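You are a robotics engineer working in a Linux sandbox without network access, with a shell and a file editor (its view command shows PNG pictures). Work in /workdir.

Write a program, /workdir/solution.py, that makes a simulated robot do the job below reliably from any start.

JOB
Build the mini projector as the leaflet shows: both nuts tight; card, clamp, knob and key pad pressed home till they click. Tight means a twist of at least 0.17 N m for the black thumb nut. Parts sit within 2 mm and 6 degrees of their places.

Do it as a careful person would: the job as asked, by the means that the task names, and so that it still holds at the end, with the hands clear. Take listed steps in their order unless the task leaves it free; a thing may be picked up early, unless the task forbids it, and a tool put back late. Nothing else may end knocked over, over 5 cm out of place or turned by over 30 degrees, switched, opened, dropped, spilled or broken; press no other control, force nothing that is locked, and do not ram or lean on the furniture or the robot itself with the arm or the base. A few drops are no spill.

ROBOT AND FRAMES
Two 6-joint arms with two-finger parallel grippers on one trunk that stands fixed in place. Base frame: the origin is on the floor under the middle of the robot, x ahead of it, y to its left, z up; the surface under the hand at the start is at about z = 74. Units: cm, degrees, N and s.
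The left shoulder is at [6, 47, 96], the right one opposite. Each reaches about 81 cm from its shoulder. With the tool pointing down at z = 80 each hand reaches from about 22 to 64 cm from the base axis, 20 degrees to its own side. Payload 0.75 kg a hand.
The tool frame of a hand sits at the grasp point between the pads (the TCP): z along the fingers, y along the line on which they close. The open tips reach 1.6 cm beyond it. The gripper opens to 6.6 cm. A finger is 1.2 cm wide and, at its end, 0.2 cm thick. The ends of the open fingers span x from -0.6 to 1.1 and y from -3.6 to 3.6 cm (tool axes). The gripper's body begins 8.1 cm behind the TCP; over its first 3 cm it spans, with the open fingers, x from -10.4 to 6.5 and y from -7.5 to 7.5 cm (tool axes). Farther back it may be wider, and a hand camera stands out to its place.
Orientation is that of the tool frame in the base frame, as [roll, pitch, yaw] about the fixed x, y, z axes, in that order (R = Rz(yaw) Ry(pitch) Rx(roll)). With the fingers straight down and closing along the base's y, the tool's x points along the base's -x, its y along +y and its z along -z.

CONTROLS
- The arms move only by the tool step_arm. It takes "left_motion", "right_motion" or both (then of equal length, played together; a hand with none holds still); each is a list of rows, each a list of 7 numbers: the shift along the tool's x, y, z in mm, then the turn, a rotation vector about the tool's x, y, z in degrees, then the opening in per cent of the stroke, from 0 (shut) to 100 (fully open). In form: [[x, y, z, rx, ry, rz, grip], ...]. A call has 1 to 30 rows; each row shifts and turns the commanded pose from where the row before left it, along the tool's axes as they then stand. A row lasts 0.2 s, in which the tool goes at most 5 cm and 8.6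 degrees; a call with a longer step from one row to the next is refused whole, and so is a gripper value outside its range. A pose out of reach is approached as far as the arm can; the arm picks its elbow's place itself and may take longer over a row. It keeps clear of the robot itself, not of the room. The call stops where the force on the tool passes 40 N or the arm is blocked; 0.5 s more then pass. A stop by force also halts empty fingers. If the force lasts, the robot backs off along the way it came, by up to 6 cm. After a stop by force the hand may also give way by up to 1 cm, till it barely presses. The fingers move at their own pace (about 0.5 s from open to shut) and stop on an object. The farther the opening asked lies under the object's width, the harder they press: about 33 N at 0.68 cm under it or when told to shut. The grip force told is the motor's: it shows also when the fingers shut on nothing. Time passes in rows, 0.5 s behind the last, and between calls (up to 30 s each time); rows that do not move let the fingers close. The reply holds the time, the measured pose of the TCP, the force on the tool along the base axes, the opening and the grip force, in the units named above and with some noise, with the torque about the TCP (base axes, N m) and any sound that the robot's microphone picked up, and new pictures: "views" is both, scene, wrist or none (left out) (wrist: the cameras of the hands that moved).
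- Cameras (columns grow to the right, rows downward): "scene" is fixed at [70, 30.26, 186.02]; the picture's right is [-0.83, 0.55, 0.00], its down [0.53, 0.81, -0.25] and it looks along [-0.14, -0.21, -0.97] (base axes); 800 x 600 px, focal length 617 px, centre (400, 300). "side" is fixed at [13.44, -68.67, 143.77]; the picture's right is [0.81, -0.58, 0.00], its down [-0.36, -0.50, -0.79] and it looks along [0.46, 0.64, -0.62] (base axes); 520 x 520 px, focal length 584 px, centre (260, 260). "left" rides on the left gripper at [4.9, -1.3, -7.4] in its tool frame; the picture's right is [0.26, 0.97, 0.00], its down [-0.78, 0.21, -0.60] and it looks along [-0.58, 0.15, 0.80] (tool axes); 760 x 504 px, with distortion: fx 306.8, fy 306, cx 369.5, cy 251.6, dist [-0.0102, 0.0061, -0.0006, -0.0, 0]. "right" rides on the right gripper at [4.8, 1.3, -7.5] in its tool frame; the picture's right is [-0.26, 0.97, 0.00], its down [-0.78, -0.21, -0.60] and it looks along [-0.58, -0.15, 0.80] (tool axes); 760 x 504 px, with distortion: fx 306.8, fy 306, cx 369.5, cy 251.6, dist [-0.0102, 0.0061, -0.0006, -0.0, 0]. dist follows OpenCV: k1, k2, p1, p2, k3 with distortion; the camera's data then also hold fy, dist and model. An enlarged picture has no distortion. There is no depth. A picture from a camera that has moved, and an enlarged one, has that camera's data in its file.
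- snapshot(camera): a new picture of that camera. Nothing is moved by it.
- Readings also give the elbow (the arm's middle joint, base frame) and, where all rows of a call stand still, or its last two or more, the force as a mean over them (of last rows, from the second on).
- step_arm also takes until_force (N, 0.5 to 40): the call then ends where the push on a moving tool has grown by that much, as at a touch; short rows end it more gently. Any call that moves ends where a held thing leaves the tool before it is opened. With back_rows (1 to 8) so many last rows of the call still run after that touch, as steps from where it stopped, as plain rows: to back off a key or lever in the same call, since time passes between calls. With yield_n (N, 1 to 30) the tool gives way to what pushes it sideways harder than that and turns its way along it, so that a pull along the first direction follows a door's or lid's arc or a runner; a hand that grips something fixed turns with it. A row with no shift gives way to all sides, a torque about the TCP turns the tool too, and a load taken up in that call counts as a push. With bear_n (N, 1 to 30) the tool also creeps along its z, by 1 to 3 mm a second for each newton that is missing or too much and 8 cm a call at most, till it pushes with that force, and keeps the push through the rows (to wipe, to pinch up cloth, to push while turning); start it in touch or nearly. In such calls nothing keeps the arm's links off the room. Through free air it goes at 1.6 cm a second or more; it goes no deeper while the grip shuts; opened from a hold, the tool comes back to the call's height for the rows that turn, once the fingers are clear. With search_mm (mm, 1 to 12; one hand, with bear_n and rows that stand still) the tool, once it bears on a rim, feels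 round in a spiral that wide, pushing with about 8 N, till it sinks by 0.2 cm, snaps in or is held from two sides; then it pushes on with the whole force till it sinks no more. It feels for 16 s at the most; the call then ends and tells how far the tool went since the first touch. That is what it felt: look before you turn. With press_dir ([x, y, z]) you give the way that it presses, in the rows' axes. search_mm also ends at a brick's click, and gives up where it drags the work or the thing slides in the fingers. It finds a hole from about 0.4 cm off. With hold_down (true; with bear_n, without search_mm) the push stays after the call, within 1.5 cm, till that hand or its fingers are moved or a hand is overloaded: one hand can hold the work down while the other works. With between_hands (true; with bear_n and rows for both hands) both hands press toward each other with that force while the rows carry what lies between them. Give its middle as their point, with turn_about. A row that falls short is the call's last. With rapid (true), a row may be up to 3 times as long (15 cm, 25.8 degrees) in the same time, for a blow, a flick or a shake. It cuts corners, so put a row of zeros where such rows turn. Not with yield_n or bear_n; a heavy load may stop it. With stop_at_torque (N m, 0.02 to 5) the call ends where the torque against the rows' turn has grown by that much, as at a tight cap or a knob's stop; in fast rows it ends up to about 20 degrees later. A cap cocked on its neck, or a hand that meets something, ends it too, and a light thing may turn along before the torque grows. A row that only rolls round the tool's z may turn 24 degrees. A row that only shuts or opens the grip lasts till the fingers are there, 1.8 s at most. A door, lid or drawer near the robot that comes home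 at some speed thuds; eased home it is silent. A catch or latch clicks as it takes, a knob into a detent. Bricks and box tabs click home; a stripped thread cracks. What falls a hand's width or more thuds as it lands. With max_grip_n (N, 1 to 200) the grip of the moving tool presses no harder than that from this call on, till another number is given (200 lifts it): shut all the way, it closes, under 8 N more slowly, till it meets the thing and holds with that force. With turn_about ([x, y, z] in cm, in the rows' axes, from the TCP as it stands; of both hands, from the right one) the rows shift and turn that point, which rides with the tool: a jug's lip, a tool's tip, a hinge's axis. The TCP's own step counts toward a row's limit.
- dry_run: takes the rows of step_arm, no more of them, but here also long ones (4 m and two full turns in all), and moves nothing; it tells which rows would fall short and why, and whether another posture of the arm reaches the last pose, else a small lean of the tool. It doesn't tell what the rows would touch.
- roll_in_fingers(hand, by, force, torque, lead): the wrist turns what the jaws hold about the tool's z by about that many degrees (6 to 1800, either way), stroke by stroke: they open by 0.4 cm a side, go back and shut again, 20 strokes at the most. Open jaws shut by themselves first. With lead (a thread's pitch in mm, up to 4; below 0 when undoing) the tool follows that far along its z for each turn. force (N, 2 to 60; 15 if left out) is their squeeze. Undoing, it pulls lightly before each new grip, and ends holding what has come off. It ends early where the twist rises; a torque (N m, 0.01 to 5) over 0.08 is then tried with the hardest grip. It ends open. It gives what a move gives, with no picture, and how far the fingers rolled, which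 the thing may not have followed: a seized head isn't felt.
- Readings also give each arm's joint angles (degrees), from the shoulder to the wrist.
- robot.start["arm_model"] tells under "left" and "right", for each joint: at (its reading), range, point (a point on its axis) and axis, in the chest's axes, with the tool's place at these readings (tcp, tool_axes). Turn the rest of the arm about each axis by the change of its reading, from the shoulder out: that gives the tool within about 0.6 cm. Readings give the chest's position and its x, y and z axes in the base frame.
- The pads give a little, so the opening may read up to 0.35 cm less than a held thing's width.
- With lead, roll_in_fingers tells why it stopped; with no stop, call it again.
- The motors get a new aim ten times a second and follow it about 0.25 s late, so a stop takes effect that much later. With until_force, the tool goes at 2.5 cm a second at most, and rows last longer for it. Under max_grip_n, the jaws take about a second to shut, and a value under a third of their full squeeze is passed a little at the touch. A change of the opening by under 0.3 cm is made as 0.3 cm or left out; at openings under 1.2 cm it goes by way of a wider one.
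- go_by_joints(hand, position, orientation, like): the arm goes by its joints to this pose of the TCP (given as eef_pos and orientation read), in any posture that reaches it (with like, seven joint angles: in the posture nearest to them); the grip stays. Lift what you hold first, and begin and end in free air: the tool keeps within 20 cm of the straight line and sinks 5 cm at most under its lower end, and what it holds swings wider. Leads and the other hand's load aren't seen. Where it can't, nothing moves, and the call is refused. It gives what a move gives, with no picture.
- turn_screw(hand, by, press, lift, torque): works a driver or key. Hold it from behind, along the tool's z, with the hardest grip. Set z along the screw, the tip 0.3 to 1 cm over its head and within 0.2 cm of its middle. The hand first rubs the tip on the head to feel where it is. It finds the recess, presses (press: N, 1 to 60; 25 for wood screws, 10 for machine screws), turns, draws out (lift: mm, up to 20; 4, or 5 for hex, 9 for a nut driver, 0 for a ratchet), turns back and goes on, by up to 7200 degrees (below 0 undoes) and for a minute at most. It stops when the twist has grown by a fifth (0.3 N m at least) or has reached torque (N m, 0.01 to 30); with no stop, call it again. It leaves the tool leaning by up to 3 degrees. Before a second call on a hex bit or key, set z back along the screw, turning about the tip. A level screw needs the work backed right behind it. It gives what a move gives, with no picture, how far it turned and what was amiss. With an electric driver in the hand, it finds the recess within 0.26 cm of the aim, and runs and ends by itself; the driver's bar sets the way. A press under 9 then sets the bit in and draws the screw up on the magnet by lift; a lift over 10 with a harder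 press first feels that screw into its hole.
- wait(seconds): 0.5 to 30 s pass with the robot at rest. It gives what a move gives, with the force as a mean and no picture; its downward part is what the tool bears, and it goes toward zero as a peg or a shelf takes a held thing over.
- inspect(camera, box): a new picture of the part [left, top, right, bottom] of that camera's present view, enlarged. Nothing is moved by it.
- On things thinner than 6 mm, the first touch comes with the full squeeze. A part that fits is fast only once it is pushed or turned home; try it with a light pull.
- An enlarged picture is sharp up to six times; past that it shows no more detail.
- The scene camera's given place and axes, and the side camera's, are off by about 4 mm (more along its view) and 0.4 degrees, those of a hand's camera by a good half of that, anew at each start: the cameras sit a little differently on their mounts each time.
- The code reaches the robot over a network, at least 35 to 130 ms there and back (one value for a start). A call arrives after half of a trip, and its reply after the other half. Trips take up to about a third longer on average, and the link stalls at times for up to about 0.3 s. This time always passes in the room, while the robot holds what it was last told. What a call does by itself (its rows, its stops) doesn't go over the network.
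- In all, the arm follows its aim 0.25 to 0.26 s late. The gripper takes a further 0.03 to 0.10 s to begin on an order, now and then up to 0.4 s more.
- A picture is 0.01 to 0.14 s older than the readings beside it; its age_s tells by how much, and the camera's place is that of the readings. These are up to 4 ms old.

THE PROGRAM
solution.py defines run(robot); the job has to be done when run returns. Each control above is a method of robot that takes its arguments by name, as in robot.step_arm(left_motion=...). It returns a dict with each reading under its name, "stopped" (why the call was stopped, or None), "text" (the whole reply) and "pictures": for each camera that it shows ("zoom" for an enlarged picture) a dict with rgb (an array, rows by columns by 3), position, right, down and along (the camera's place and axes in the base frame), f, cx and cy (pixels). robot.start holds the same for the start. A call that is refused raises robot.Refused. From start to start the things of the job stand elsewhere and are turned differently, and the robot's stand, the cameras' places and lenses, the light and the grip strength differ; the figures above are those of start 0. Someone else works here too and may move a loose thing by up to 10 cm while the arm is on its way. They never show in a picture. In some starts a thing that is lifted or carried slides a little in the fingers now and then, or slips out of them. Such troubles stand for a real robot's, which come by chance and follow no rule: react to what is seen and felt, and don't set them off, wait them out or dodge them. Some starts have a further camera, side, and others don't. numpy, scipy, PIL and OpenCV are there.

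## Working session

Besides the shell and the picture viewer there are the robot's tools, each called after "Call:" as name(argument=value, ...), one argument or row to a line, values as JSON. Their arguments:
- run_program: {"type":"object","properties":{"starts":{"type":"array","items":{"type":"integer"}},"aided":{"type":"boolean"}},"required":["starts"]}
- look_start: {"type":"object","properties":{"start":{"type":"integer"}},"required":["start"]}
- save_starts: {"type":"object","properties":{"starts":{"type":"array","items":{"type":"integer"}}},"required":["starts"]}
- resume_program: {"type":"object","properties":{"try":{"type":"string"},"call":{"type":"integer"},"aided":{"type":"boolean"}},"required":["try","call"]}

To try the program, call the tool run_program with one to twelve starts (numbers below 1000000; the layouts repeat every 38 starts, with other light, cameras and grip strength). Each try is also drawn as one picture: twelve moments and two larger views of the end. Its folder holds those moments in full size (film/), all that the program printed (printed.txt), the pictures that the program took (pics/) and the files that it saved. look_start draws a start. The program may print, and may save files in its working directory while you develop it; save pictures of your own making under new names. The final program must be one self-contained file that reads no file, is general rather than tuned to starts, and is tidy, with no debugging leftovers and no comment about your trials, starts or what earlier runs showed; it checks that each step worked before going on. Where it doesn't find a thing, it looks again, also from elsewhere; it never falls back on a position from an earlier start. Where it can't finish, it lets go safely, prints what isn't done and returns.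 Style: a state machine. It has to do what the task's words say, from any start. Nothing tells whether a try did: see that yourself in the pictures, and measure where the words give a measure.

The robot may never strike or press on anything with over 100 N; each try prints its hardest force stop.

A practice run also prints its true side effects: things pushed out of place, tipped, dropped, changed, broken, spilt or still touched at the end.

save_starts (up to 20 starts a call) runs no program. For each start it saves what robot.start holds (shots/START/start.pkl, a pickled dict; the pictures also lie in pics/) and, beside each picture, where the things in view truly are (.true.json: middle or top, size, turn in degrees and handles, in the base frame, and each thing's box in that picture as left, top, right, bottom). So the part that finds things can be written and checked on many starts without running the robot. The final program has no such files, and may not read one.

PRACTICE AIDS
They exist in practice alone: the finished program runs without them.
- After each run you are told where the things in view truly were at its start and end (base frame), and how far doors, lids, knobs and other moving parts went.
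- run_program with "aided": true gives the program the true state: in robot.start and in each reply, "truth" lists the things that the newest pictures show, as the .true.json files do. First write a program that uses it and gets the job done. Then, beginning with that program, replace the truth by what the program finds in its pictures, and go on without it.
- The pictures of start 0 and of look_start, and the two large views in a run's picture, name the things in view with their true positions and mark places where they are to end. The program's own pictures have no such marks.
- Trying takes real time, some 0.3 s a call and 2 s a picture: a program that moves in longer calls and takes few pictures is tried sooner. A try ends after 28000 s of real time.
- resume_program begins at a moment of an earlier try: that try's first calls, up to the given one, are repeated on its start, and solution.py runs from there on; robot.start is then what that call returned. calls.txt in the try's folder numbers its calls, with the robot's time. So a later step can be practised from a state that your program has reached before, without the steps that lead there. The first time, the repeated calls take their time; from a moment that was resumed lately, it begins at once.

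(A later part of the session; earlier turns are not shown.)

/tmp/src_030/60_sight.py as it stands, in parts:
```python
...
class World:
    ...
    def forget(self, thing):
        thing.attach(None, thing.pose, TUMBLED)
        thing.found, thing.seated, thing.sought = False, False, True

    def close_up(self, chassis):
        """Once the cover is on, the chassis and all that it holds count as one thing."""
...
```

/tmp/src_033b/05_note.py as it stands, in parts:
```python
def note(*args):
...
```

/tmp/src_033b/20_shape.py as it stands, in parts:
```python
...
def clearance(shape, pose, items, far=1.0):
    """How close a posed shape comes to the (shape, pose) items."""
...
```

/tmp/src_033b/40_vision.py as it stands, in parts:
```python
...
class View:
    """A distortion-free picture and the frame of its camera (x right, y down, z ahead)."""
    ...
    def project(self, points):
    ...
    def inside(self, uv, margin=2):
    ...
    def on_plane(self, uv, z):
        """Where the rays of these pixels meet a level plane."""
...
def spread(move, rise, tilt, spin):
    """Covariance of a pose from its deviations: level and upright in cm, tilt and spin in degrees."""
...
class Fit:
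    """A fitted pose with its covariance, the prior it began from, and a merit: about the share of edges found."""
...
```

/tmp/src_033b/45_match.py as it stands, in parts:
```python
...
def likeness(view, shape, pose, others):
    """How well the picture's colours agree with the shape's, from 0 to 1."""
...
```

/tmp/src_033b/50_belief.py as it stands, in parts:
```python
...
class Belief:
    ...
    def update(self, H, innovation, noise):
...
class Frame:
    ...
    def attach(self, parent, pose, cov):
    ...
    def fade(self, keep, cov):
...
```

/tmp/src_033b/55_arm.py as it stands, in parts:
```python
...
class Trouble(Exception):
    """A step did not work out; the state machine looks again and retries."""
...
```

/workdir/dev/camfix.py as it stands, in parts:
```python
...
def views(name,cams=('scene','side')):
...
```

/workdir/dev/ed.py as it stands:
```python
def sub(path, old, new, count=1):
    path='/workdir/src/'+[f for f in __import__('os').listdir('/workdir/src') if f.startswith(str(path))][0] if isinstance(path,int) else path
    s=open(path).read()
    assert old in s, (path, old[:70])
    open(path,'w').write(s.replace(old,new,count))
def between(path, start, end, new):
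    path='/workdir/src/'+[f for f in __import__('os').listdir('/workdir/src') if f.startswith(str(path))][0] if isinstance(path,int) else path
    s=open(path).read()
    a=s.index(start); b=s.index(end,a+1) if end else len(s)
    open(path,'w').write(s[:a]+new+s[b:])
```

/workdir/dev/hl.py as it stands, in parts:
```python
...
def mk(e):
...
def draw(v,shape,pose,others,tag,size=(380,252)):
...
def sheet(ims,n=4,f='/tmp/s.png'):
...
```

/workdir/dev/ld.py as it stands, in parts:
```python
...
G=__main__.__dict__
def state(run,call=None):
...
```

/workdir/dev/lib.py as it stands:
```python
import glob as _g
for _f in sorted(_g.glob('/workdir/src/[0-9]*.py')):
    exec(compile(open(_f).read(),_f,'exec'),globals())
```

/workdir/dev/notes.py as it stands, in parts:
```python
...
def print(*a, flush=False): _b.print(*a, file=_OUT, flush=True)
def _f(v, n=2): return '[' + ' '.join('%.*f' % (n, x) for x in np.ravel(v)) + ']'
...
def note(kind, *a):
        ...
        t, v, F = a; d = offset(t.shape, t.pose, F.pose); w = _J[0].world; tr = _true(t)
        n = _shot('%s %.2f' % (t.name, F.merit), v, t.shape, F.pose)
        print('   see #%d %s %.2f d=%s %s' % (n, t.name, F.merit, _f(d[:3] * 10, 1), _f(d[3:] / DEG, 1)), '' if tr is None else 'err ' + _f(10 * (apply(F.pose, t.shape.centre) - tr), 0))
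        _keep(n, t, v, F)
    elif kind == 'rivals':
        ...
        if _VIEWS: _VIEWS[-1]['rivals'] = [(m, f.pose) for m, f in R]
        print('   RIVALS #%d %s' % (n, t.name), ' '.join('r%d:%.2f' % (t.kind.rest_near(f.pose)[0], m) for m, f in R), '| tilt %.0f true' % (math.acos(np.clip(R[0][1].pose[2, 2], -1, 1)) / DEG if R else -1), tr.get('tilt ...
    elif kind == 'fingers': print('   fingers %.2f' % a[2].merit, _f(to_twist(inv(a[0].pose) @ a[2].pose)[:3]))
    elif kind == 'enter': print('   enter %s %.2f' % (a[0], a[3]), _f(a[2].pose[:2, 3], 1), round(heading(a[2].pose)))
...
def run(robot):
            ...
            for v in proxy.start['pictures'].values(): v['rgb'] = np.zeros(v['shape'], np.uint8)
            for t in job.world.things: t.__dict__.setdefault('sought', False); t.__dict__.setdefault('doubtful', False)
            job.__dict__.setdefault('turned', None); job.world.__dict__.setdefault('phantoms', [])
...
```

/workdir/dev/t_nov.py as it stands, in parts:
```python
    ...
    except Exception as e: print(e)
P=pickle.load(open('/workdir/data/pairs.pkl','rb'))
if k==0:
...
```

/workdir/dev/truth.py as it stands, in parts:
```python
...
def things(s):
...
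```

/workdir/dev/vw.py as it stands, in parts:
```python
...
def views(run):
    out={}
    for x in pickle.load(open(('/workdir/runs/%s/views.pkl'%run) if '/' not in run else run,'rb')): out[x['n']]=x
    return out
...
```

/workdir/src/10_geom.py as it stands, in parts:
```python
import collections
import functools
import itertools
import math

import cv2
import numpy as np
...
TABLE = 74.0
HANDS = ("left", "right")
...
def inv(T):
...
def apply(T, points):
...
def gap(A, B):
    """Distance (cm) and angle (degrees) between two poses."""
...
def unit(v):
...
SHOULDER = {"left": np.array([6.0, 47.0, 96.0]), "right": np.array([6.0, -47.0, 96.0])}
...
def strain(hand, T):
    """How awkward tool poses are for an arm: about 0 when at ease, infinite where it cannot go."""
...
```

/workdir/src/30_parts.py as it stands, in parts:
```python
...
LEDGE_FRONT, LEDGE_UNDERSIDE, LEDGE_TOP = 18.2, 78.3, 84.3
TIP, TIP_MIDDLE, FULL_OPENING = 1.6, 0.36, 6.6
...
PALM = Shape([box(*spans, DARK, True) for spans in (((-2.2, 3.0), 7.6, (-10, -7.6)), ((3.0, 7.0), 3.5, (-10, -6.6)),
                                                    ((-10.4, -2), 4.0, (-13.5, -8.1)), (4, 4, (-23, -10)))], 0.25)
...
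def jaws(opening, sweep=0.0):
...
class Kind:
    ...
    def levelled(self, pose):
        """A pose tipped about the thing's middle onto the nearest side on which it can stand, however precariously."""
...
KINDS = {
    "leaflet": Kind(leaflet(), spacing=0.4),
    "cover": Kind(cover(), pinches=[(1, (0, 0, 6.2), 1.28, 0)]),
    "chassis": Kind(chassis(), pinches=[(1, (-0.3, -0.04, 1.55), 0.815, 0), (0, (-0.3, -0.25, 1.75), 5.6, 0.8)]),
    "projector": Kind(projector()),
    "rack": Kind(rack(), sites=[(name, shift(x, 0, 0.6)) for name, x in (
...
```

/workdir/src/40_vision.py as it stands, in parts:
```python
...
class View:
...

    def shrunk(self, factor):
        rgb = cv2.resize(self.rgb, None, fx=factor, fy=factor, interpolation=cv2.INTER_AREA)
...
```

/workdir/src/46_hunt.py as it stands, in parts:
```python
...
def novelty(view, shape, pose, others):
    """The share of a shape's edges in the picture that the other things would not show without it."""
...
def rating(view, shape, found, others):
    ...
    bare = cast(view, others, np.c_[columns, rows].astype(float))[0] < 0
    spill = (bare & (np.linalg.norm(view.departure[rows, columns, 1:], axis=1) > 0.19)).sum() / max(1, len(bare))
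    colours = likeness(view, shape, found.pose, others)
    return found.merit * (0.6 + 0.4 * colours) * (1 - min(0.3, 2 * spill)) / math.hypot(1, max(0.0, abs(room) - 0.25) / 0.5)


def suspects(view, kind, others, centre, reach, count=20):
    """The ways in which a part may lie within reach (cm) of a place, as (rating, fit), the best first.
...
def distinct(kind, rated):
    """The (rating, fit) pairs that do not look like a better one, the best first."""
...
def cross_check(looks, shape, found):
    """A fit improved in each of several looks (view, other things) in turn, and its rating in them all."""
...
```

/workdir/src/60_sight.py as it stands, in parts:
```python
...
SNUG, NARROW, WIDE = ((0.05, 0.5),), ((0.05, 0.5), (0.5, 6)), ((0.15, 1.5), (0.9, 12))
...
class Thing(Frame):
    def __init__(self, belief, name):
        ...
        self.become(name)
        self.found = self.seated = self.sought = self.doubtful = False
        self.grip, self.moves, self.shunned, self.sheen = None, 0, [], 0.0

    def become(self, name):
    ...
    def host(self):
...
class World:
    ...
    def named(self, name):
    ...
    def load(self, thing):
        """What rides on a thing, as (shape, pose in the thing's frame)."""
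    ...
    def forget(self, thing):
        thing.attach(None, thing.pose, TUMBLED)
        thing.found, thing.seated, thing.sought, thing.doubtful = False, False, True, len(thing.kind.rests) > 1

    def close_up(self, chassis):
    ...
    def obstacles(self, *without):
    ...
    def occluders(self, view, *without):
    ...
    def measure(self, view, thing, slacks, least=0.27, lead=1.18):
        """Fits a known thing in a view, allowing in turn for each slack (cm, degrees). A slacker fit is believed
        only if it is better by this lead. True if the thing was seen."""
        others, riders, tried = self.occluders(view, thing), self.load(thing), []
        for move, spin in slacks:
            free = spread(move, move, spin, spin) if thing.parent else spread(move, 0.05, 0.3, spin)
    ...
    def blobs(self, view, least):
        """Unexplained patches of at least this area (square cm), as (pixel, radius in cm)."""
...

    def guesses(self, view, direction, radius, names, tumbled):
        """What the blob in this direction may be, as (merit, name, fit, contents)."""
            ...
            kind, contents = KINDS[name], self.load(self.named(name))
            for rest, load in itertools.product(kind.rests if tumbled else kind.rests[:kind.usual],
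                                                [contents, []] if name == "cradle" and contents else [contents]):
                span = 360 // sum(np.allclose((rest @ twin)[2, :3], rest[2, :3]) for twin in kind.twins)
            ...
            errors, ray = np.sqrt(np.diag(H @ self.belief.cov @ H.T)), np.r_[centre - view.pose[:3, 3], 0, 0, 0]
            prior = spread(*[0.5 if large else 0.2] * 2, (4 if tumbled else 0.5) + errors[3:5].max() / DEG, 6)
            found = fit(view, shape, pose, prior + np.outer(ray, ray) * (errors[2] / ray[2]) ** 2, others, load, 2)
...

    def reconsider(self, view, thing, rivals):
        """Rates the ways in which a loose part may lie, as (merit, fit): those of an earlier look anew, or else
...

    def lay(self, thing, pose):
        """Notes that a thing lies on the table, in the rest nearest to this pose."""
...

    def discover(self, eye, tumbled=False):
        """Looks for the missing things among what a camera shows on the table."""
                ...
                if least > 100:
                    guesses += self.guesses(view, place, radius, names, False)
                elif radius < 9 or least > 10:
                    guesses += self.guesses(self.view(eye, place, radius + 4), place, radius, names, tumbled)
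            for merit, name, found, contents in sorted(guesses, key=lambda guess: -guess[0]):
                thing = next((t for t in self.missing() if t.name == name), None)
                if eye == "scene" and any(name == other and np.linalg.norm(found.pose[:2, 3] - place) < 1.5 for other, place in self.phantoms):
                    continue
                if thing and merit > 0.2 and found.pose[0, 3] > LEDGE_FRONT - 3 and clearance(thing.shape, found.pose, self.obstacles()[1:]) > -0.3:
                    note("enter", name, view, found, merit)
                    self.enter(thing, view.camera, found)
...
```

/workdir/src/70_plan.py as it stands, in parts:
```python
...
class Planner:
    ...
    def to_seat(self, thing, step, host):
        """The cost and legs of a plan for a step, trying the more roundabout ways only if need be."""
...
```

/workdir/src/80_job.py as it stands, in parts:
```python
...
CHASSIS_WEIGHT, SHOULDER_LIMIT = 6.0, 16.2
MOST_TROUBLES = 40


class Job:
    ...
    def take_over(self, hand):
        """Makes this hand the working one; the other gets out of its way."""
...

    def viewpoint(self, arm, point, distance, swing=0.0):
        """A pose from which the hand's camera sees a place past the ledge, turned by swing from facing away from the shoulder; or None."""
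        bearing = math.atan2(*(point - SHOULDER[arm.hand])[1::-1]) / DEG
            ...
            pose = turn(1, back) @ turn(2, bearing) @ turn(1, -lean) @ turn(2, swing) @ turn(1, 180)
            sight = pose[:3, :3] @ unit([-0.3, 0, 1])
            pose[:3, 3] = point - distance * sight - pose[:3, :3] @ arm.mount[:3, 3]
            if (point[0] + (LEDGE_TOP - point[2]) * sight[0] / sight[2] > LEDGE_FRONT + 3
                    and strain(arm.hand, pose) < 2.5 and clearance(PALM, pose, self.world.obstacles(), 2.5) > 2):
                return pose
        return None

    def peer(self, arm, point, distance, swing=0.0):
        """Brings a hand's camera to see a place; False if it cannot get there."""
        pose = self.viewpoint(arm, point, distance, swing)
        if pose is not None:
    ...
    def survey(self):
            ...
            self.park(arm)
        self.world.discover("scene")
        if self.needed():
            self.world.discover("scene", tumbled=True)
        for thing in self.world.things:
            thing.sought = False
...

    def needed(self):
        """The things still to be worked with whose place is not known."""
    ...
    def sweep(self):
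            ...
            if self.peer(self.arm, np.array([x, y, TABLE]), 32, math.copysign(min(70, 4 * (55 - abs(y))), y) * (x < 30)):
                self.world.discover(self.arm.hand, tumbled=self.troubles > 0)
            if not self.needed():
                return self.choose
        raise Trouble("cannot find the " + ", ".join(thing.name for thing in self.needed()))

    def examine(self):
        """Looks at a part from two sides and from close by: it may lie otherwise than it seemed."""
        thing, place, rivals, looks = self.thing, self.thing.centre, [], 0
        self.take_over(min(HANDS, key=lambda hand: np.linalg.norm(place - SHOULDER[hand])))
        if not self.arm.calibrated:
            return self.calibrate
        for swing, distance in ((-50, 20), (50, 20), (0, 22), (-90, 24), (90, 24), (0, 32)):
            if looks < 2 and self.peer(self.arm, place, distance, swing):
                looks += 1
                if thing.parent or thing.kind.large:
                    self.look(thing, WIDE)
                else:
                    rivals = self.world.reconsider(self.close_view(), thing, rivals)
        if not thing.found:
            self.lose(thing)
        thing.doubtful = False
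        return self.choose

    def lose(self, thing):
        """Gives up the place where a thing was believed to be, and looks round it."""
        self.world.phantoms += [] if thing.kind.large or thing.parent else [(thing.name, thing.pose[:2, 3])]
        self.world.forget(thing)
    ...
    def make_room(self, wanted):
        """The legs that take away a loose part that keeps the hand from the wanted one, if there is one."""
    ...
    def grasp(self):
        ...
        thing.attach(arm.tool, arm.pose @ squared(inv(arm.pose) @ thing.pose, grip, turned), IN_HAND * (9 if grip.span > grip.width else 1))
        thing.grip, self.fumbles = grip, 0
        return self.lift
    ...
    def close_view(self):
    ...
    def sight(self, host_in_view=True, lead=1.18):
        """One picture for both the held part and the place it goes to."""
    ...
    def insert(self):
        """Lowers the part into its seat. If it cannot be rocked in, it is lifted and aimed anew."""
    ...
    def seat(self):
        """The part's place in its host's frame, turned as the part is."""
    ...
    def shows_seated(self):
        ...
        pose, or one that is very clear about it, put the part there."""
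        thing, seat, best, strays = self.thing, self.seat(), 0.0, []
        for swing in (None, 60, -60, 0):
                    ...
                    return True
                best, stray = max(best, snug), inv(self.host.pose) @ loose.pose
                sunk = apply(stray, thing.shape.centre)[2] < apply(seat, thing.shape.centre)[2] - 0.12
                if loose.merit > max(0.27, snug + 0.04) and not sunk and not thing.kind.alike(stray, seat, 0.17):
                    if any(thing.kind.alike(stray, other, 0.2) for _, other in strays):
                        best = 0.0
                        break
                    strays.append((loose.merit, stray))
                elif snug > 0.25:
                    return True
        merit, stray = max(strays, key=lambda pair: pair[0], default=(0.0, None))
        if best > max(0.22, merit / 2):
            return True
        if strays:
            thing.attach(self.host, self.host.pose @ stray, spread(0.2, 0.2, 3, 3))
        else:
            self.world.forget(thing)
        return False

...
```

```bash
cd /workdir/dev; export OMP_NUM_THREADS=1 OPENBLAS_NUM_THREADS=1 PYTHONPATH=.; cp -r ../src /tmp/src_pre_hunt; cat > /tmp/e.py <<'E'
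from ed import *
sub(46,'''    colours = likeness(view, shape, found.pose, others)
    return found.merit * (0.6 + 0.4 * colours) * (1 - min(0.3, 2 * spill)) / math.hypot(1, max(0.0, abs(room) - 0.25) / 0.5)
''','''    colours, own = likeness(view, shape, found.pose, others), min(1.0, 0.15 + 2 * novelty(view, shape, found.pose, others))
    return found.merit * own * (0.6 + 0.4 * colours) * (1 - min(0.3, 2 * spill)) / math.hypot(1, max(0.0, abs(room) - 0.25) / 0.5)
''')
sub(10,'import collections\n','import collections\nimport copy\n')
sub(10,'import math\n','import math\nimport types\n')
sub(40,'''    def shrunk(self, factor):''','''    def frozen(self):
        """This view with its camera fixed where it now is."""
        view = copy.copy(self)
        view.camera = types.SimpleNamespace(pose=self.pose)
        return view

    def shrunk(self, factor):''')
sub(60,'''        self.found = self.seated = self.sought = self.doubtful = False
        self.grip, self.moves, self.shunned, self.sheen = None, 0, [], 0.0
''','''        self.found = self.seated = self.sought = self.doubtful = self.lost = False
        self.grip, self.moves, self.shunned, self.sheen, self.least = None, 0, [], 0.0, 1.0
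''')
sub(60,'''        thing.found, thing.seated, thing.sought, thing.doubtful = False, False, True, len(thing.kind.rests) > 1
''','''        thing.found, thing.seated, thing.sought = False, False, True
        thing.lost = thing.doubtful = bool(thing.kind.pinches) and thing.name != "chassis"
''')
sub(60,'''        others, riders, tried = self.occluders(view, thing), self.load(thing), []
        for move''','''        others, riders, tried, least = self.occluders(view, thing), self.load(thing), [], min(least, thing.least)
        for move''')
sub(60,'def guesses(self, view, direction, radius, names, tumbled):','def guesses(self, view, direction, radius, names):')
sub(60,'''itertools.product(kind.rests if tumbled else kind.rests[:kind.usual],
                                                [contents, []] if name''','''itertools.product(kind.rests[:kind.usual], [contents, []] if name''')
sub(60,'(4 if tumbled else 0.5) + errors','0.5 + errors')
between(60,'    def reconsider(self','    def lay(self','')
sub(60,'def discover(self, eye, tumbled=False):','def discover(self, eye):')
sub(60,'self.guesses(view, place, radius, names, False)','self.guesses(view, place, radius, names)')
sub(60,'place, radius, names, tumbled)','place, radius, names)')
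sub(60,'''                if eye == "scene" and any(name == other and np.linalg.norm(found.pose[:2, 3] - place) < 1.5 for other, place in self.phantoms):
                    continue
                if thing and merit > 0.2 and found.pose[0, 3] > LEDGE_FRONT - 3 and clearance(thing.shape, found.pose, self.obstacles()[1:]) > -0.3:
''','''                if thing and merit > 0.2 and self.credible(eye, thing, found.pose) and clearance(thing.shape, found.pose, self.obstacles()[1:]) > -0.3:
''')
sub(60,'''    def discover(self, eye):''','''    def credible(self, eye, thing, pose):
        """A thing is not believed to be far under the ledge, nor where the scene camera has taken something else for it."""
        centre = apply(pose, thing.shape.centre)[:2]
        mistaken = any(name == thing.name and np.linalg.norm(centre - place) < 1.5 for name, place in self.phantoms)
        return centre[0] > LEDGE_FRONT - 3 and not (mistaken and eye == "scene")

    def discover(self, eye):''')
open('/workdir/src/60_sight.py','a').write('''
    # -- finding parts that have fallen

    def glimpse(self, view, thing):
        """A frozen view and what it shows besides this thing, once the other things in it have been measured."""
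        for other in self.things:
            if other.found and not other.parent and other is not thing and other.name != "leaflet":
                if view.inside(view.project(apply(other.pose, other.shape.wire))).mean() > (0.25 if other.kind.large else 0.9):
                    self.measure(view, other, NARROW)
        return view.frozen(), self.occluders(view, thing)

    def put(self, thing, found):
        """Notes that a fallen part lies as this fit has it: flat on the table, or else on what props it up."""
        pose = max((found.pose @ guise for guise in thing.kind.guises), key=lambda T: T[2, 2])
        if gap(thing.kind.levelled(pose), pose)[1] < 8 and apply(pose, thing.shape.vertices)[:, 2].min() < TABLE + 0.35:
            self.lay(thing, pose)
            thing.fade(0.0, spread(0.2, 0.05, 1, 3))
        else:
            props = [(clearance(thing.shape, pose, [(t.shape, t.pose)] + [(s, t.pose @ T) for s, T in self.load(t)]), k)
                     for k, t in enumerate(self.things) if t.found and not t.parent and t is not thing and (t.kind.large or t.kind.sites)]
            room, k = min(props, default=(1.0, 0))
            thing.attach(self.things[k] if room < 0.6 else None, pose, spread(0.15, 0.15, 3, 3))
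        thing.found, thing.least = True, max(0.14, 0.7 * found.merit)

    def rummage(self, eye, thing):
        """Looks for a fallen part where it last was, at every odd patch on the cloth, and on the holders and large things."""
        whole, best = self.view(eye), (0.13, None)
        places = [(whole.on_plane(uv, TABLE + 1), radius + 2) for uv, radius in self.blobs(whole, 0.8) if radius < 6 + thing.shape.radius]
        places += [(t.centre, t.shape.radius + 1) for t in self.things if t.found and t.name != "leaflet" and (t.kind.large or t.kind.sites)]
        places.sort(key=lambda entry: np.linalg.norm(entry[0] - thing.centre) - entry[1])
        for place, reach in [(np.r_[thing.centre[:2], TABLE + 2], 7)] + places[:12]:
            if best[0] < 0.3 and whole.inside(whole.project(place)) and apply(inv(whole.pose), place)[2] > 10:
                view, others = self.glimpse(self.view(eye, place, reach + thing.shape.radius), thing)
                rated = [pair for pair in suspects(view, thing.kind, others, place, reach) if self.credible(eye, thing, pair[1].pose)]
                note("rivals", thing, view, rated)
                best = max([best] + rated, key=lambda pair: pair[0])
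        if best[1]:
            self.put(thing, best[1])

    def reconsider(self, looks, thing, rivals):
        """Rates in all looks the ways in which a part may lie, as (rating, fit): the earlier rivals and those that
        the last look suggests. The best is believed."""
        view, others = looks[-1]
        rivals = rivals[:5] + suspects(view, thing.kind, others, thing.centre, 4.5)[:4]
        rivals = [pair for pair in distinct(thing.kind, [cross_check(looks, thing.shape, found) for _, found in rivals]) if pair[0] > 0.13]
        note("rivals", thing, view, rivals)
        if rivals:
            self.put(thing, rivals[0][1])
        return rivals
''')
sub(80,'def viewpoint(self, arm, point, distance, swing=0.0):\n        """A pose from which the hand\'s camera sees a place past the ledge, turned by swing from facing away from the shoulder; or None."""',
 'def viewpoint(self, arm, point, distance, swing, slope):\n        """A pose from which the hand\'s camera sees a place past the ledge, or None. The line of sight has this slope\n        to the fingers, and is turned by swing from facing away from the shoulder."""')
sub(80,'unit([-0.3, 0, 1])','unit([-slope, 0, 1])')
sub(80,'''            if (point[0] + (LEDGE_TOP - point[2]) * sight[0] / sight[2] > LEDGE_FRONT + 3
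                    and strain(arm.hand, pose) < 2.5 and clearance(PALM, pose, self.world.obstacles(), 2.5) > 2):
''','''            if (point[0] + (LEDGE_TOP - point[2]) * sight[0] / sight[2] > LEDGE_FRONT + 3 and strain(arm.hand, pose) < 2.5
                    and all(clearance(shape, pose, self.world.obstacles(), 2.5) > 2 for shape in (PALM, jaws(FULL_OPENING)))):
''')
sub(80,'def peer(self, arm, point, distance, swing=0.0):','def peer(self, arm, point, distance, swing, slope=0.3):')
sub(80,'self.viewpoint(arm, point, distance, swing)','self.viewpoint(arm, point, distance, swing, slope)')
sub(80,'''        self.world.discover("scene")
        if self.needed():
            self.world.discover("scene", tumbled=True)
''','''        self.seek("scene")
''')
sub(80,'''    def needed(self):''','''    def seek(self, eye):
        self.world.discover(eye)
        for thing in self.needed():
            if thing.lost and not thing.found:
                self.world.rummage(eye, thing)

    def needed(self):''')
sub(80,'self.world.discover(self.arm.hand, tumbled=self.troubles > 0)','self.seek(self.arm.hand)')
sub(80,'''        raise Trouble("cannot find the "''','''        self.world.phantoms = []
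        for thing in self.needed():
            if not thing.found:
                self.world.forget(thing)
        raise Trouble("cannot find the "''')
between(80,'    def examine(self):','    def lose(self','''    def examine(self):
        """Looks at a part from close by and from several sides, till one of the ways in which it may lie stands out."""
        thing, looks, rivals = self.thing, [], [(1.0, Fit(self.thing.pose, spread(0.2, 0.2, 4, 5)))]
        self.take_over(min(HANDS, key=lambda hand: np.linalg.norm(thing.centre - SHOULDER[hand])))
        if not self.arm.calibrated:
            return self.calibrate
        for swing, distance, slope in VIEWPOINTS:
            unclear = len(looks) < 2 or len(looks) < 5 and len(rivals) > 1 and rivals[1][0] > 0.76 * rivals[0][0]
            if unclear and self.peer(self.arm, thing.centre, distance + 6 * thing.kind.large, swing, slope):
                looks.append(self.world.glimpse(self.close_view(), thing))
                rivals = self.world.reconsider(looks, thing, rivals)
        if not rivals:
            self.lose(thing)
        thing.doubtful = False
        return self.choose

''')
sub(80,'[(thing.name, thing.pose[:2, 3])]','[(thing.name, thing.centre[:2])]')
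sub(80,'self.world.phantoms += [] if thing.kind.large or thing.parent else','self.world.phantoms += [] if thing.kind.large else')
sub(80,'MOST_TROUBLES = 40\n','VIEWPOINTS = ((-50, 20, 0.3), (50, 20, 0.3), (0, 24, 0.85), (120, 24, 0.85), (-120, 24, 0.85), (-70, 24, 0.85), (70, 24, 0.85), (0, 30, 0.3))\nMOST_TROUBLES = 40\n')
sub(80,'''thing, seat, best, strays = self.thing, self.seat(), 0.0, []''','''thing, seat, merits, strays = self.thing, self.seat(), [], []''')
sub(80,'''                best, stray = max(best, snug), inv(self.host.pose) @ loose.pose
''','''                merits.append((snug, loose.merit))
                stray = inv(self.host.pose) @ loose.pose
''')
sub(80,'''                        best = 0.0
                        break
                    strays.append((loose.merit, stray))
                elif snug > 0.25:
                    return True
        merit, stray = max(strays, key=lambda pair: pair[0], default=(0.0, None))
        if best > max(0.22, merit / 2):
            return True
        if strays:
            thing.attach(self.host, self.host.pose @ stray, spread(0.2, 0.2, 3, 3))
''','''                        break
                    strays.append((loose.merit, stray))
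                elif snug > max(0.25, 0.6 * loose.merit):
                    return True
        else:
            snug, loose = np.mean(merits, 0)
            if snug > max(0.22, 0.62 * loose):
                return True
        if strays:
            thing.attach(self.host, self.host.pose @ max(strays, key=lambda pair: pair[0])[1], spread(0.2, 0.2, 3, 3))
''')
E
python /tmp/e.py; python -c "import lib"; cat t_stuck.py ld.py; cat ../build.sh
```

```text
import sys; sys.path.insert(0,'/workdir/dev')
from ld import *
import time
for run in sys.argv[1:]:
    j=state(*[int(x) if x.isdigit() else x for x in run.split(':')]); t0=time.time()
    legs=j.next_step(); print('%.1f s'%(time.time()-t0)); note('plan',j,legs) if legs else print('none')
    print('; '.join('%s%s %s %d %s m%d'%(t.name,'' if t.known else '?',t.centre[:2].round(1),round(heading(t.pose)),'' if t.pose[2,2]>.95 else t.pose[2,:3].round(1),t.moves) for t in j.world.things if not t.parent))
    t=j.thing
    for askew in (False,True):
        g=grips_of(t.name,askew); c=grip_costs(t.shape,t.pose[None],g)[:,0]
        for h in (0,1):
            o=[k for k in np.argsort(c[h]) if np.isfinite(c[h,k])]
            r=[(k,j.planner.check(t,t.pose,g[k],True,j.world.obstacles(t))[0]) for k in o[:150]]
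            print('askew' if askew else 'plain',HANDS[h],len(o),'reachable;',[('%.1f+%.1f w%.1f lean%.0f'%(c[h,k],x,g[k].width,math.acos(-(t.pose@g[k].pose)[2,2])/DEG)) for k,x in r if np.isfinite(x)][:4], 'best %.1f'%c[h].min())
# load a saved job state: job=state('031_start18', call=None)
import sys,glob,re,types,os,numpy as np
src=''.join(open(f).read() for f in sorted(glob.glob('/workdir/src/[1-9]*.py')))+open('/workdir/dev/notes.py').read().replace("_OUT = open('log.txt', 'w')","_OUT = __import__('sys').stdout")
import __main__
exec(compile(src,'solution','exec'),__main__.__dict__)
G=__main__.__dict__
def state(run,call=None):
    fs=sorted(glob.glob('/workdir/runs/%s/s*.pkl'%run),key=lambda f:int(re.findall(r's(\d+)\.pkl',f)[0]))
    f=[x for x in fs if call is None or int(re.findall(r's(\d+)\.pkl',x)[0])<=call][-1]
    proxy=G['_Proxy'](types.SimpleNamespace(start={},Refused=KeyError))
    job,proxy.start,c=G['_load'](f,proxy); G['_J'][0]=job; print('state',c)
    for t in job.world.things: t.__dict__.setdefault('doubtful',False)
    job.world.__dict__.setdefault('phantoms',[])
    for v in proxy.start['pictures'].values(): v['rgb']=np.zeros(v['shape'],np.uint8)
    return job
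#!/bin/bash
# build.sh            -> final solution (note(...) lines stripped)
# build.sh dev [code] -> with dev notes (and an extra line of code): DEV_TROUBLES, DEV_SAVE, DEV_VIEWS, DEV_RESUME, DEV_ONLY, DEV_UNTIL, DEV_HOOK
cd /workdir
if [ "$1" = dev ]; then cat src/[1-9]*.py dev/notes.py dev/hooks.py > solution.py; echo "$2" >> solution.py
else cat src/[1-9]*.py | grep -v '^\s*note(' > solution.py; fi
python -c "import ast;ast.parse(open('solution.py').read())" && wc -l solution.pyTraceback (most recent call last):
  File "<string>", line 1, in <module>
    import lib
  File "/workdir/dev/lib.py", line 3, in <module>
    exec(compile(open(_f).read(),_f,'exec'),globals())
    ~~~~^^^^^^^^^^^^^^^^^^^^^^^^^^^^^^^^^^^^^^^^^^^^^^
  File "/workdir/src/10_geom.py", line 8, in <module>
    import cv2
ModuleNotFoundError: No module named 'cv2'
```

```bash
cd /workdir/dev; export OMP_NUM_THREADS=1 OPENBLAS_NUM_THREADS=1; echo $PYTHONPATH; python - <<'E'
from ed import *
sub(80,'thing.grip, self.fumbles = grip, 0','thing.grip, thing.least, self.fumbles = grip, 1.0, 0')
sub(60,'thing.found, thing.seated, thing.sought = False, False, True','thing.found, thing.seated, thing.sought, thing.least = False, False, True, 1.0')
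sub('ld.py',"for t in job.world.things: t.__dict__.setdefault('doubtful',False)","for t in job.world.things: t.__dict__.setdefault('doubtful',False); t.__dict__.setdefault('lost',False); t.__dict__.setdefault('least',1.0)")
sub('notes.py',"t.__dict__.setdefault('doubtful', False)","t.__dict__.setdefault('doubtful', False); t.__dict__.setdefault('lost', not t.found); t.__dict__.setdefault('least', 1.0)")
sub('notes.py',"for m, f in R), '| tilt","for m, f in R[:4]), _f(apply(R[0][1].pose, t.shape.centre), 1) if R else '', '| tilt")
E
cat > t_cov.py <<'E'
from hl import *
for f in sorted(glob.glob('/workdir/runs/033_start*/views.pkl'))[:8]:
    V=pickle.load(open(f,'rb')); V=[v for v in V if v['name']=='cover' and v['parent']=='NoneType' and v['f']<700]
    for e in V[:1]:
        t0=time.time(); v,o=mk(e); k=KINDS['cover']; S=suspects(v,k,o,apply(e['fit'],k.shape.centre),4.5)
        r=cross_check([(v,o)],k.shape,Fit(e['fit'],spread(.2,.2,4,5)))
        print('%.2f'%e['merit'],'%.2f'%r[0],[('%.2f'%r,'%.1f %.0f'%gap(F.pose,e['fit'])) for r,F in S[:3]],'%.0fs'%(time.time()-t0))
E
python t_cov.py & (python t_stuck.py 035_start0:1862 035_start2:1156 035_start2:335 035_start14:139 | cut -c1-260 | grep -v '^leaflet'); wait
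```

```text
state 1853
0.1 s
   plan white plate left w5.0 lean0->(36,3)0
plain left 52 reachable; ['0.0+0.0 w5.0 lean0', '0.0+0.0 w5.0 lean0', '0.1+0.0 w5.0 lean12', '0.1+0.0 w5.0 lean12'] best 0.0
plain right 0 reachable; [] best inf
askew left 197 reachable; ['1.6+0.0 w0.7 lean0', '1.6+0.0 w0.7 lean0', '1.7+0.0 w0.7 lean12', '1.7+0.0 w0.7 lean12'] best 1.6
askew right 0 reachable; [] best inf
state 1147
0.1 s
   plan lamp left w1.9 lean25->(36,18)25
plain left 3 reachable; ['1.0+0.0 w1.9 lean25', '1.5+0.0 w1.9 lean37', '2.1+0.9 w1.9 lean37'] best 1.0
plain right 0 reachable; [] best inf
askew left 74 reachable; ['2.0+0.0 w1.9 lean25', '2.1+0.0 w1.9 lean25', '2.1+0.0 w1.9 lean25', '2.5+0.0 w1.9 lean25'] best 2.0
askew right 0 reachable; [] best inf
state 326
0.6 s
   plan speaker left w3.0 lean12->(39,43)0 + left w3.0 lean41->(30,9)37
plain left 20 reachable; ['0.0+0.0 w3.0 lean0', '0.1+0.0 w3.0 lean12', '0.5+0.0 w3.0 lean24', '1.1+0.0 w3.0 lean37'] best 0.0
plain right 0 reachable; [] best inf
askew left 156 reachable; ['1.2+0.0 w3.0 lean3', '1.2+0.0 w3.0 lean3', '1.3+0.0 w3.0 lean12', '1.3+0.0 w3.0 lean12'] best 1.2
askew right 0 reachable; [] best inf
state 129
0.0 s
   plan speaker left w3.0 lean25->(33,-4)25
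plain left 10 reachable; ['0.1+1.8 w3.0 lean12', '0.5+0.0 w3.0 lean25', '0.5+0.0 w2.2 lean25', '0.6+0.0 w2.2 lean25'] best 0.1
plain right 0 reachable; [] best inf
askew left 73 reachable; ['1.1+1.2 w3.0 lean12', '1.1+0.0 w2.2 lean12', '1.1+1.4 w2.2 lean12', '1.3+1.4 w3.0 lean0'] best 1.1
askew right 0 reachable; [] best inf
0.64 0.63 [('0.61', '0.1 0'), ('0.60', '0.1 180'), ('0.30', '7.7 159')] 5s
0.62 0.56 [('0.57', '0.0 0'), ('0.42', '0.1 180'), ('0.33', '11.8 122')] 5s
0.64 0.61 [('0.62', '0.0 0'), ('0.47', '6.9 179'), ('0.35', '7.0 179')] 5s
0.63 0.53 [('0.57', '0.1 0'), ('0.21', '6.8 155'), ('0.09', '8.2 164')] 5s
0.63 0.63 [('0.62', '0.0 0'), ('0.37', '6.8 180'), ('0.35', '0.0 180')] 3s
0.62 0.66 [('0.62', '0.0 0'), ('0.38', '5.9 154'), ('0.26', '5.7 157')] 4s
```

```bash
cd /workdir/dev; export OMP_NUM_THREADS=1 OPENBLAS_NUM_THREADS=1; cat > t_fall.py <<'E'
from ld import *
import time,io,contextlib,builtins
P=pickle.load(open('/workdir/data/pairs.pkl','rb')); H={}
for j in (0,1): H.update(pickle.load(open('/workdir/data/hunt%d.pkl'%j,'rb')))
def setup(i):
    run,a,b,t=P[i]
    with contextlib.redirect_stdout(io.StringIO()): j=state(run,a['call'])
    th=min((x for x in j.world.things if x.name==a['name'] and not x.seated),key=lambda x:(x.found and x.parent is not None and x.parent.name=='rack' and np.linalg.norm(x.centre-t['centre'])>2,np.linalg.norm(x.centre-t['centre'])))
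    th.found=False; j.world.put(th,Fit(H[i][0][1],merit=.5)); th.shunned=[]; th.moves=0
    return j,th
if __name__=='__main__' and len(sys.argv)>1:
  seen=[]; n=0
  for i in eval(sys.argv[1]):
    run,a,b,t=P[i]
    if any(r==run and m==a['name'] and np.linalg.norm(c-t['centre'])<.7 for r,m,c in seen): continue
    seen.append((run,a['name'],np.array(t['centre']))); j,th=setup(i); t0=time.time()
    st=next((s for s in j.steps if s.name==th.name),None)
    if st is None: continue
    j.step=st; j.host=j.world.named(st.host); j.thing=th; n+=1
    cost,legs=j.planner.to_seat(th,st,j.host)
    if not legs:
        room=j.make_room(th)
        print(i,run[4:],th.name,th.centre.round(1),'up',th.pose[2,:3].round(2),'on',th.host and th.host.name,'NONE' if not room else 'move '+j.thing.name,'%.0fs'%(time.time()-t0),flush=True)
  print(n,'cases')
E
cp /tmp/hunt?.pkl ../data/; time (python t_fall.py "range(0,70)" & python t_fall.py "range(70,140)"; wait)
```

```text
37 start14 white plate [50.5  8.5 77.2] up [-0.   -1.    0.04] on None move fan 1s
48 cases
67 cases
real	0m23.717s
user	0m39.678s
sys	0m1.982s
```

```bash
cd /workdir/dev; export OMP_NUM_THREADS=1 OPENBLAS_NUM_THREADS=1; for s in 0 2 5 9 14 18 21 26; do echo -n "$s: "; awk '/^[A-Z_]+ t=/{c=$4} /no way to take/{printf "%s %s %s; ", c,$6,$7}' ../runs/035_start$s/log.txt; echo; done; python - <<'E'
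import pickle
P=pickle.load(open('/workdir/data/pairs.pkl','rb'))
for i,(run,a,b,t) in enumerate(P):
    if (run[4:],a['name']) in [('start0','white plate'),('start2','lamp'),('start2','card'),('start14','speaker'),('start14','lamp'),('start14','fan'),('start18','board'),('start18','funnel'),('start18','fan')]: print(i,run[9:],a['name'],a['call'],t['centre'],t['tilt'],end=' | ')
E
```

```text
0: c1901 the white; c1907 the white; c1913 the white; c1919 the white; c1925 the white; c1931 the white; c1937 the white; 
2: c401 the card; c1232 the lamp; c1236 the lamp; c1240 the lamp; c1244 the lamp; c1248 the lamp; 
5: c2477 the orange; 
9: 
14: c168 the speaker; c174 the speaker; c180 the speaker; c186 the speaker; c192 the speaker; c198 the speaker; c204 the speaker; c942 the funnel; c948 the funnel; c954 the funnel; c960 the funnel; c966 the funnel; c972 the funnel; c1043 the lamp; c1049 the lamp; c1072 the lamp; c1078 the lamp; c1084 the lamp; c1090 the lamp; c1722 the fan; c1728 the fan; c1734 the fan; 
18: c150 the board; c152 the board; c154 the board; c156 the board; c710 the funnel; c712 the funnel; c714 the funnel; c716 the funnel; c718 the funnel; c720 the funnel; c722 the funnel; c1085 the orange; c1087 the orange; c1089 the orange; c1893 the fan; c1938 the fan; 
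21: c1700 the white; c1709 the white; c1713 the white; c1717 the white; c1719 the white; c1721 the white; c1723 the white; c1725 the white; 
26: 
25 0 white plate 1828 [47.3, 13.2, 76.2] 0 | 26 0 white plate 1882 [54.4, 34.2, 76.2] 90 | 46 18 fan 177 [33.5, 11.7, 74.6] 90 | 68 18 fan 1811 [44.7, 34.1, 74.6] 90 | 69 18 fan 1832 [44.3, 43.9, 74.6] 90 | 70 18 fan 1853 [40.0, 44.0, 74.6] 90 | 71 18 fan 1874 [36.5, 19.4, 74.6] 90 | 72 18 fan 1918 [44.4, 40.0, 74.6] 90 | 
```

```bash
cd /workdir/dev; export OMP_NUM_THREADS=1 OPENBLAS_NUM_THREADS=1; cat > t_fall2.py <<'E'
from ld import *
import time,io,contextlib
def shape_of(r): return jaws(float(r[1])) if isinstance(r,tuple) else KINDS[r].shape if r in KINDS else G[r]
def mk(e):
    v=View(dict(rgb=cv2.imdecode(e['jpg'],1),f=e['f'],cx=e['centre'][0]+.5,cy=e['centre'][1]+.5),types.SimpleNamespace(pose=e['camera']))
    return v,[(shape_of(r),T) for r,T in e['others']]
CASES=[(0,1907),(2,1236),(2,401),(14,174),(14,948),(14,1049),(14,1728),(18,152),(18,712),(18,1087),(18,1893),(21,1713),(5,2477)]
def setup(s,call):
    run='035_start%d'%s
    with contextlib.redirect_stdout(io.StringIO()): j=state(run,call)
    th=j.thing; f='/workdir/data/fall_%d_%d.pkl'%(s,call)
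    if not os.path.exists(f):
        V=[v for v in pickle.load(open('/workdir/runs/%s/views.pkl'%run,'rb')) if v['name']==th.name and v['call']<=call+8][-2:]
        looks=[mk(v) for v in V]; res=[]
        for L in looks: res+=[cross_check(looks,th.shape,F) for r,F in suspects(L[0],th.kind,L[1],th.centre,4.5)[:4]]
        res=distinct(th.kind,res); tr=min([x for x in V[-1]['truth'] if G['_TN'][th.name] in x['name']],key=lambda x:np.linalg.norm(x['centre']-th.centre),default={})
        pickle.dump(([(r,F.pose) for r,F in res],tr),open(f,'wb'))
    res,tr=pickle.load(open(f,'rb')); old=th.pose
    th.found=False; j.world.put(th,Fit(res[0][1],merit=.5)); th.shunned=[]; th.moves=0
    return j,th,old,res,tr
if len(sys.argv)>1 and sys.argv[0].startswith('t_fall2'):
  for s,call in eval('CASES'+sys.argv[1]):
    j,th,old,res,tr=setup(s,call); t0=time.time()
    st=next((x for x in j.steps if x.name==th.name),None); j.step=st; j.host=j.world.named(st.host); j.thing=th
    cost,legs=j.planner.to_seat(th,st,j.host); room=legs or j.make_room(th)
    print(s,call,th.name,'r%.2f'%res[0][0],th.centre.round(1),'up',th.pose[2,:3].round(2),'old',old[2,:3].round(1),'true',tr.get('centre'),tr.get('tilt'),'on',th.host and th.host.name,'OK %.1f'%cost if legs else 'NONE' if not room else 'move '+j.thing.name,'%.0fs'%(time.time()-t0),flush=True)
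E
time (python t_fall2.py "[::2]" & python t_fall2.py "[1::2]"; wait)
```

```text
2 1236 lamp r0.28 [ 73.8 -15.9  77.4] up [-0.31  0.01 -0.95] old [ 0.  0. -1.] true [56.6, -3.7, 74.6] 90 on leaflet NONE 1s
0 1907 white plate r0.68 [54.3 34.5 76.4] up [-1.  0.  0.] old [ 1. -0. -0.] true [54.4, 34.2, 76.2] 90 on rack OK 6.3 1s
14 174 speaker r0.21 [17.6 -7.6 76.3] up [ 0.42  0.9  -0.1 ] old [ 0.1  1.  -0.1] true [39.1, 6.0, 76.9] 90 on None NONE 1s
2 401 fan r0.21 [40.2 -7.7 76. ] up [ 0. -0.  1.] old [0. 0. 1.] true [39.8, -3.9, 84.9] 0 on None OK 1.7 0s
14 948 funnel r0.19 [ 20.3 -14.1  80.2] up [ 0.56 -0.67 -0.48] old [ 0.6 -0.1 -0.8] true [36.5, 3.1, 77.8] 113 on None OK 18.5 2s
14 1049 lamp r0.23 [ 18.4 -22.   77. ] up [ 0.54  0.39 -0.75] old [ 1.  -0.2 -0.1] true [41.8, 7.8, 76.0] 92 on None move nut 2s
14 1728 fan r0.18 [17.  -9.9 76. ] up [0. 0. 1.] old [-0.1 -0.  -1. ] true [61.6, 12.8, 76.0] 90 on None NONE 1sTraceback (most recent call last):
  File "/workdir/dev/t_fall2.py", line 23, in <module>
    j,th,old,res,tr=setup(s,call); t0=time.time()
                    ~~~~~^^^^^^^^
  File "/workdir/dev/t_fall2.py", line 19, in setup
    th.found=False; j.world.put(th,Fit(res[0][1],merit=.5)); th.shunned=[]; th.moves=0
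                                       ~~~^^^
IndexError: list index out of range
Traceback (most recent call last):
  File "/workdir/dev/t_fall2.py", line 23, in <module>
    j,th,old,res,tr=setup(s,call); t0=time.time()
                    ~~~~~^^^^^^^^
  File "/workdir/dev/t_fall2.py", line 19, in setup
    th.found=False; j.world.put(th,Fit(res[0][1],merit=.5)); th.shunned=[]; th.moves=0
                                       ~~~^^^
IndexError: list index out of range

real	0m40.229s
user	1m9.035s
sys	0m1.230s
```

```bash
cd /workdir/dev; export OMP_NUM_THREADS=1 OPENBLAS_NUM_THREADS=1; cat > /tmp/v.py <<'E'
import sys; sys.path.insert(0,'/workdir/dev')
from hl import *
ims=[]
for s,call,name in [(2,1236,'lamp'),(14,174,'speaker'),(14,948,'funnel'),(14,1049,'lamp'),(14,1728,'fan'),(2,401,'fan')]:
    V=[v for v in pickle.load(open('/workdir/runs/035_start%d/views.pkl'%s,'rb')) if v['name']==name and v['call']<=call+8][-2:]
    res,tr=pickle.load(open('/workdir/data/fall_%d_%d.pkl'%(s,call),'rb'))
    for e in V:
        v,o=mk(e); ims.append(draw(v,KINDS[name].shape,res[0][1],o,'%s %.2f n%.2f l%.2f'%(name,res[0][0],novelty(v,KINDS[name].shape,res[0][1],o),likeness(v,KINDS[name].shape,res[0][1],o))))
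sheet(ims)
E
python /tmp/v.py
```

```text
(no output)
```

View /tmp/s.png

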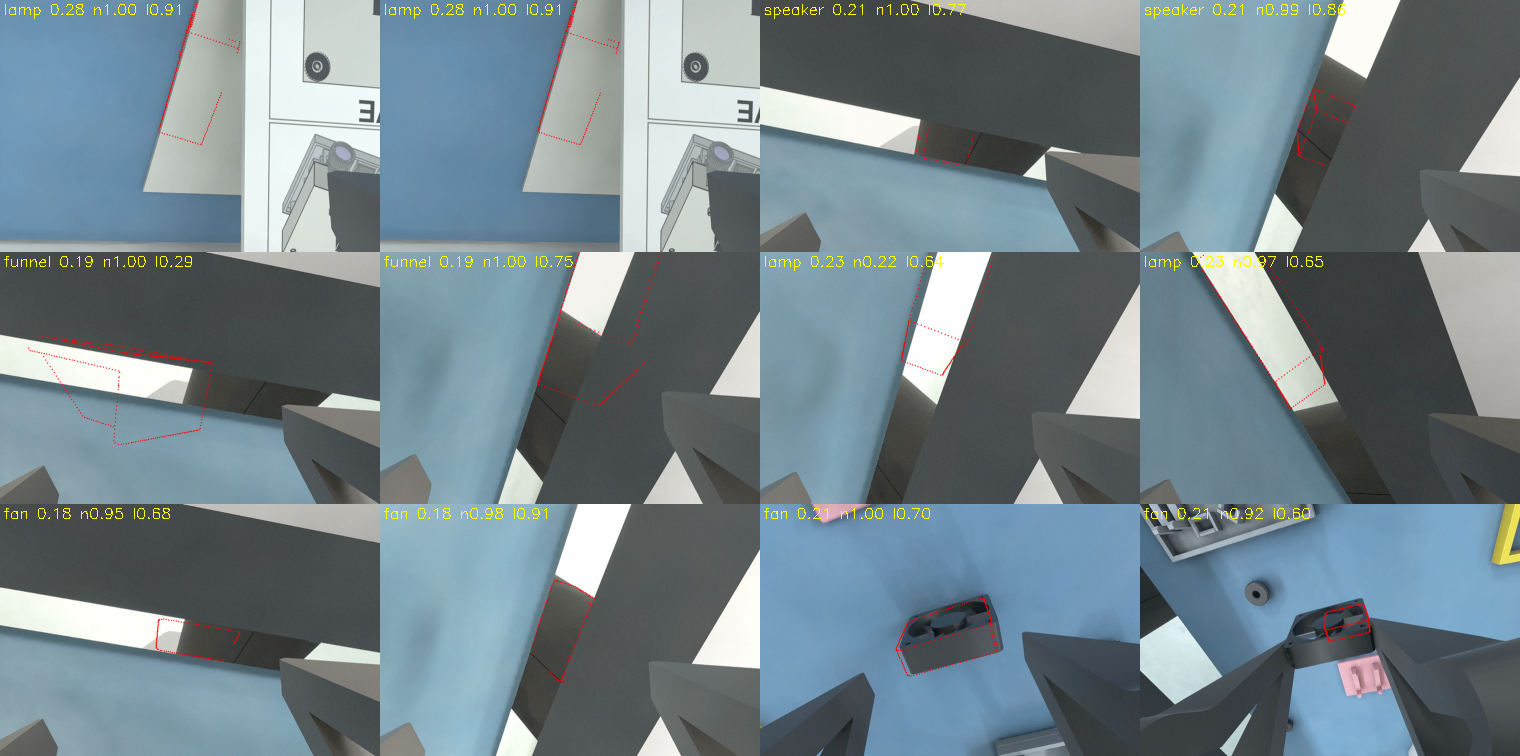

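```bash
cd /workdir/dev; export OMP_NUM_THREADS=1 OPENBLAS_NUM_THREADS=1; python - <<'E'
from ed import *
sub(46,'''.sum() / max(1, len(bare))
''','''.sum() / max(1, bare.sum(), 0.4 * len(bare))
''')
sub(46,'''    return found.merit * own * (0.6 + 0.4 * colours) * (1 - min(0.3, 2 * spill)) / math''','''    apart = np.interp(spill, (0, 0.15, 0.3, 0.6), (1, 0.7, 0.7, 0.2))
    return found.merit * own * apart * (0.6 + 0.4 * colours) / math''')
E
cat > t_rate.py <<'E'
from hl import *
k=int(sys.argv[1]); out=[]; H={}
for j in (0,1): H.update(pickle.load(open('/workdir/data/hunt%d.pkl'%j,'rb')))
P=pickle.load(open('/workdir/data/pairs.pkl','rb'))
if k==0:
  for i,r in H.items():
    run,a,b,t=P[i]; kind=KINDS[a['name']]
    out.append((cross_check([mk(a),mk(b)],kind.shape,Fit(r[0][1],spread(.05,.05,1,1)))[0],r[0][0],a['name'],i))
  out.sort(); print(len(out),' '.join('%d %s %.2f was %.2f;'%(i,n,a,b) for a,b,n,i in out[:14]))
else:
  for s,call,name in [(2,1236,'lamp'),(14,174,'speaker'),(14,948,'funnel'),(14,1049,'lamp'),(14,1728,'fan'),(18,712,'funnel'),(18,152,'board'),(21,1713,'white plate')]:
    V=[v for v in pickle.load(open('/workdir/runs/035_start%d/views.pkl'%s,'rb')) if v['name']==name and v['call']<=call+8][-2:]
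    looks=[mk(v) for v in V]; kind=KINDS[name]; c=apply(V[-1]['pose'],kind.shape.centre); S=[suspects(L[0],kind,L[1],c,4.5) for L in looks]
    res=distinct(kind,[cross_check(looks,kind.shape,F) for s in S for r,F in s[:4]])
    print(name,c.round(0),['%.2f'%s[0][0] for s in S if s],'%.2f'%res[0][0] if res else None,flush=True)
E
time (python t_rate.py 0 & python t_rate.py 1; wait)
```

```text
lamp [ 79. -15.  76.] ['0.15', '0.16'] 0.21
speaker [16. -7. 75.] ['0.28', '0.24'] 0.15
funnel [ 17. -10.  76.] ['0.15', '0.24'] 0.19
lamp [ 15. -18.  75.] ['0.25', '0.19'] 0.21
fan [ 17. -10.  76.] ['0.18', '0.26'] 0.16
funnel [48. 38. 76.] ['0.56', '0.58'] 0.57
board [38. 20. 75.] ['0.52', '0.48'] 0.50
140 46 fan 0.19 was 0.19; 69 fan 0.20 was 0.20; 95 speaker 0.22 was 0.23; 71 fan 0.22 was 0.22; 72 fan 0.27 was 0.27; 96 speaker 0.27 was 0.27; 60 speaker 0.28 was 0.33; 61 speaker 0.29 was 0.36; 117 funnel 0.29 was 0.29; 137 fan 0.31 was 0.30; 57 speaker 0.31 was 0.28; 70 fan 0.31 was 0.34; 53 speaker 0.32 was 0.32; 116 card 0.34 was 0.34;
white plate [78. -8. 75.] ['0.11', '0.11'] 0.09
real	1m14.575s
user	2m15.671s
sys	0m3.666s
```

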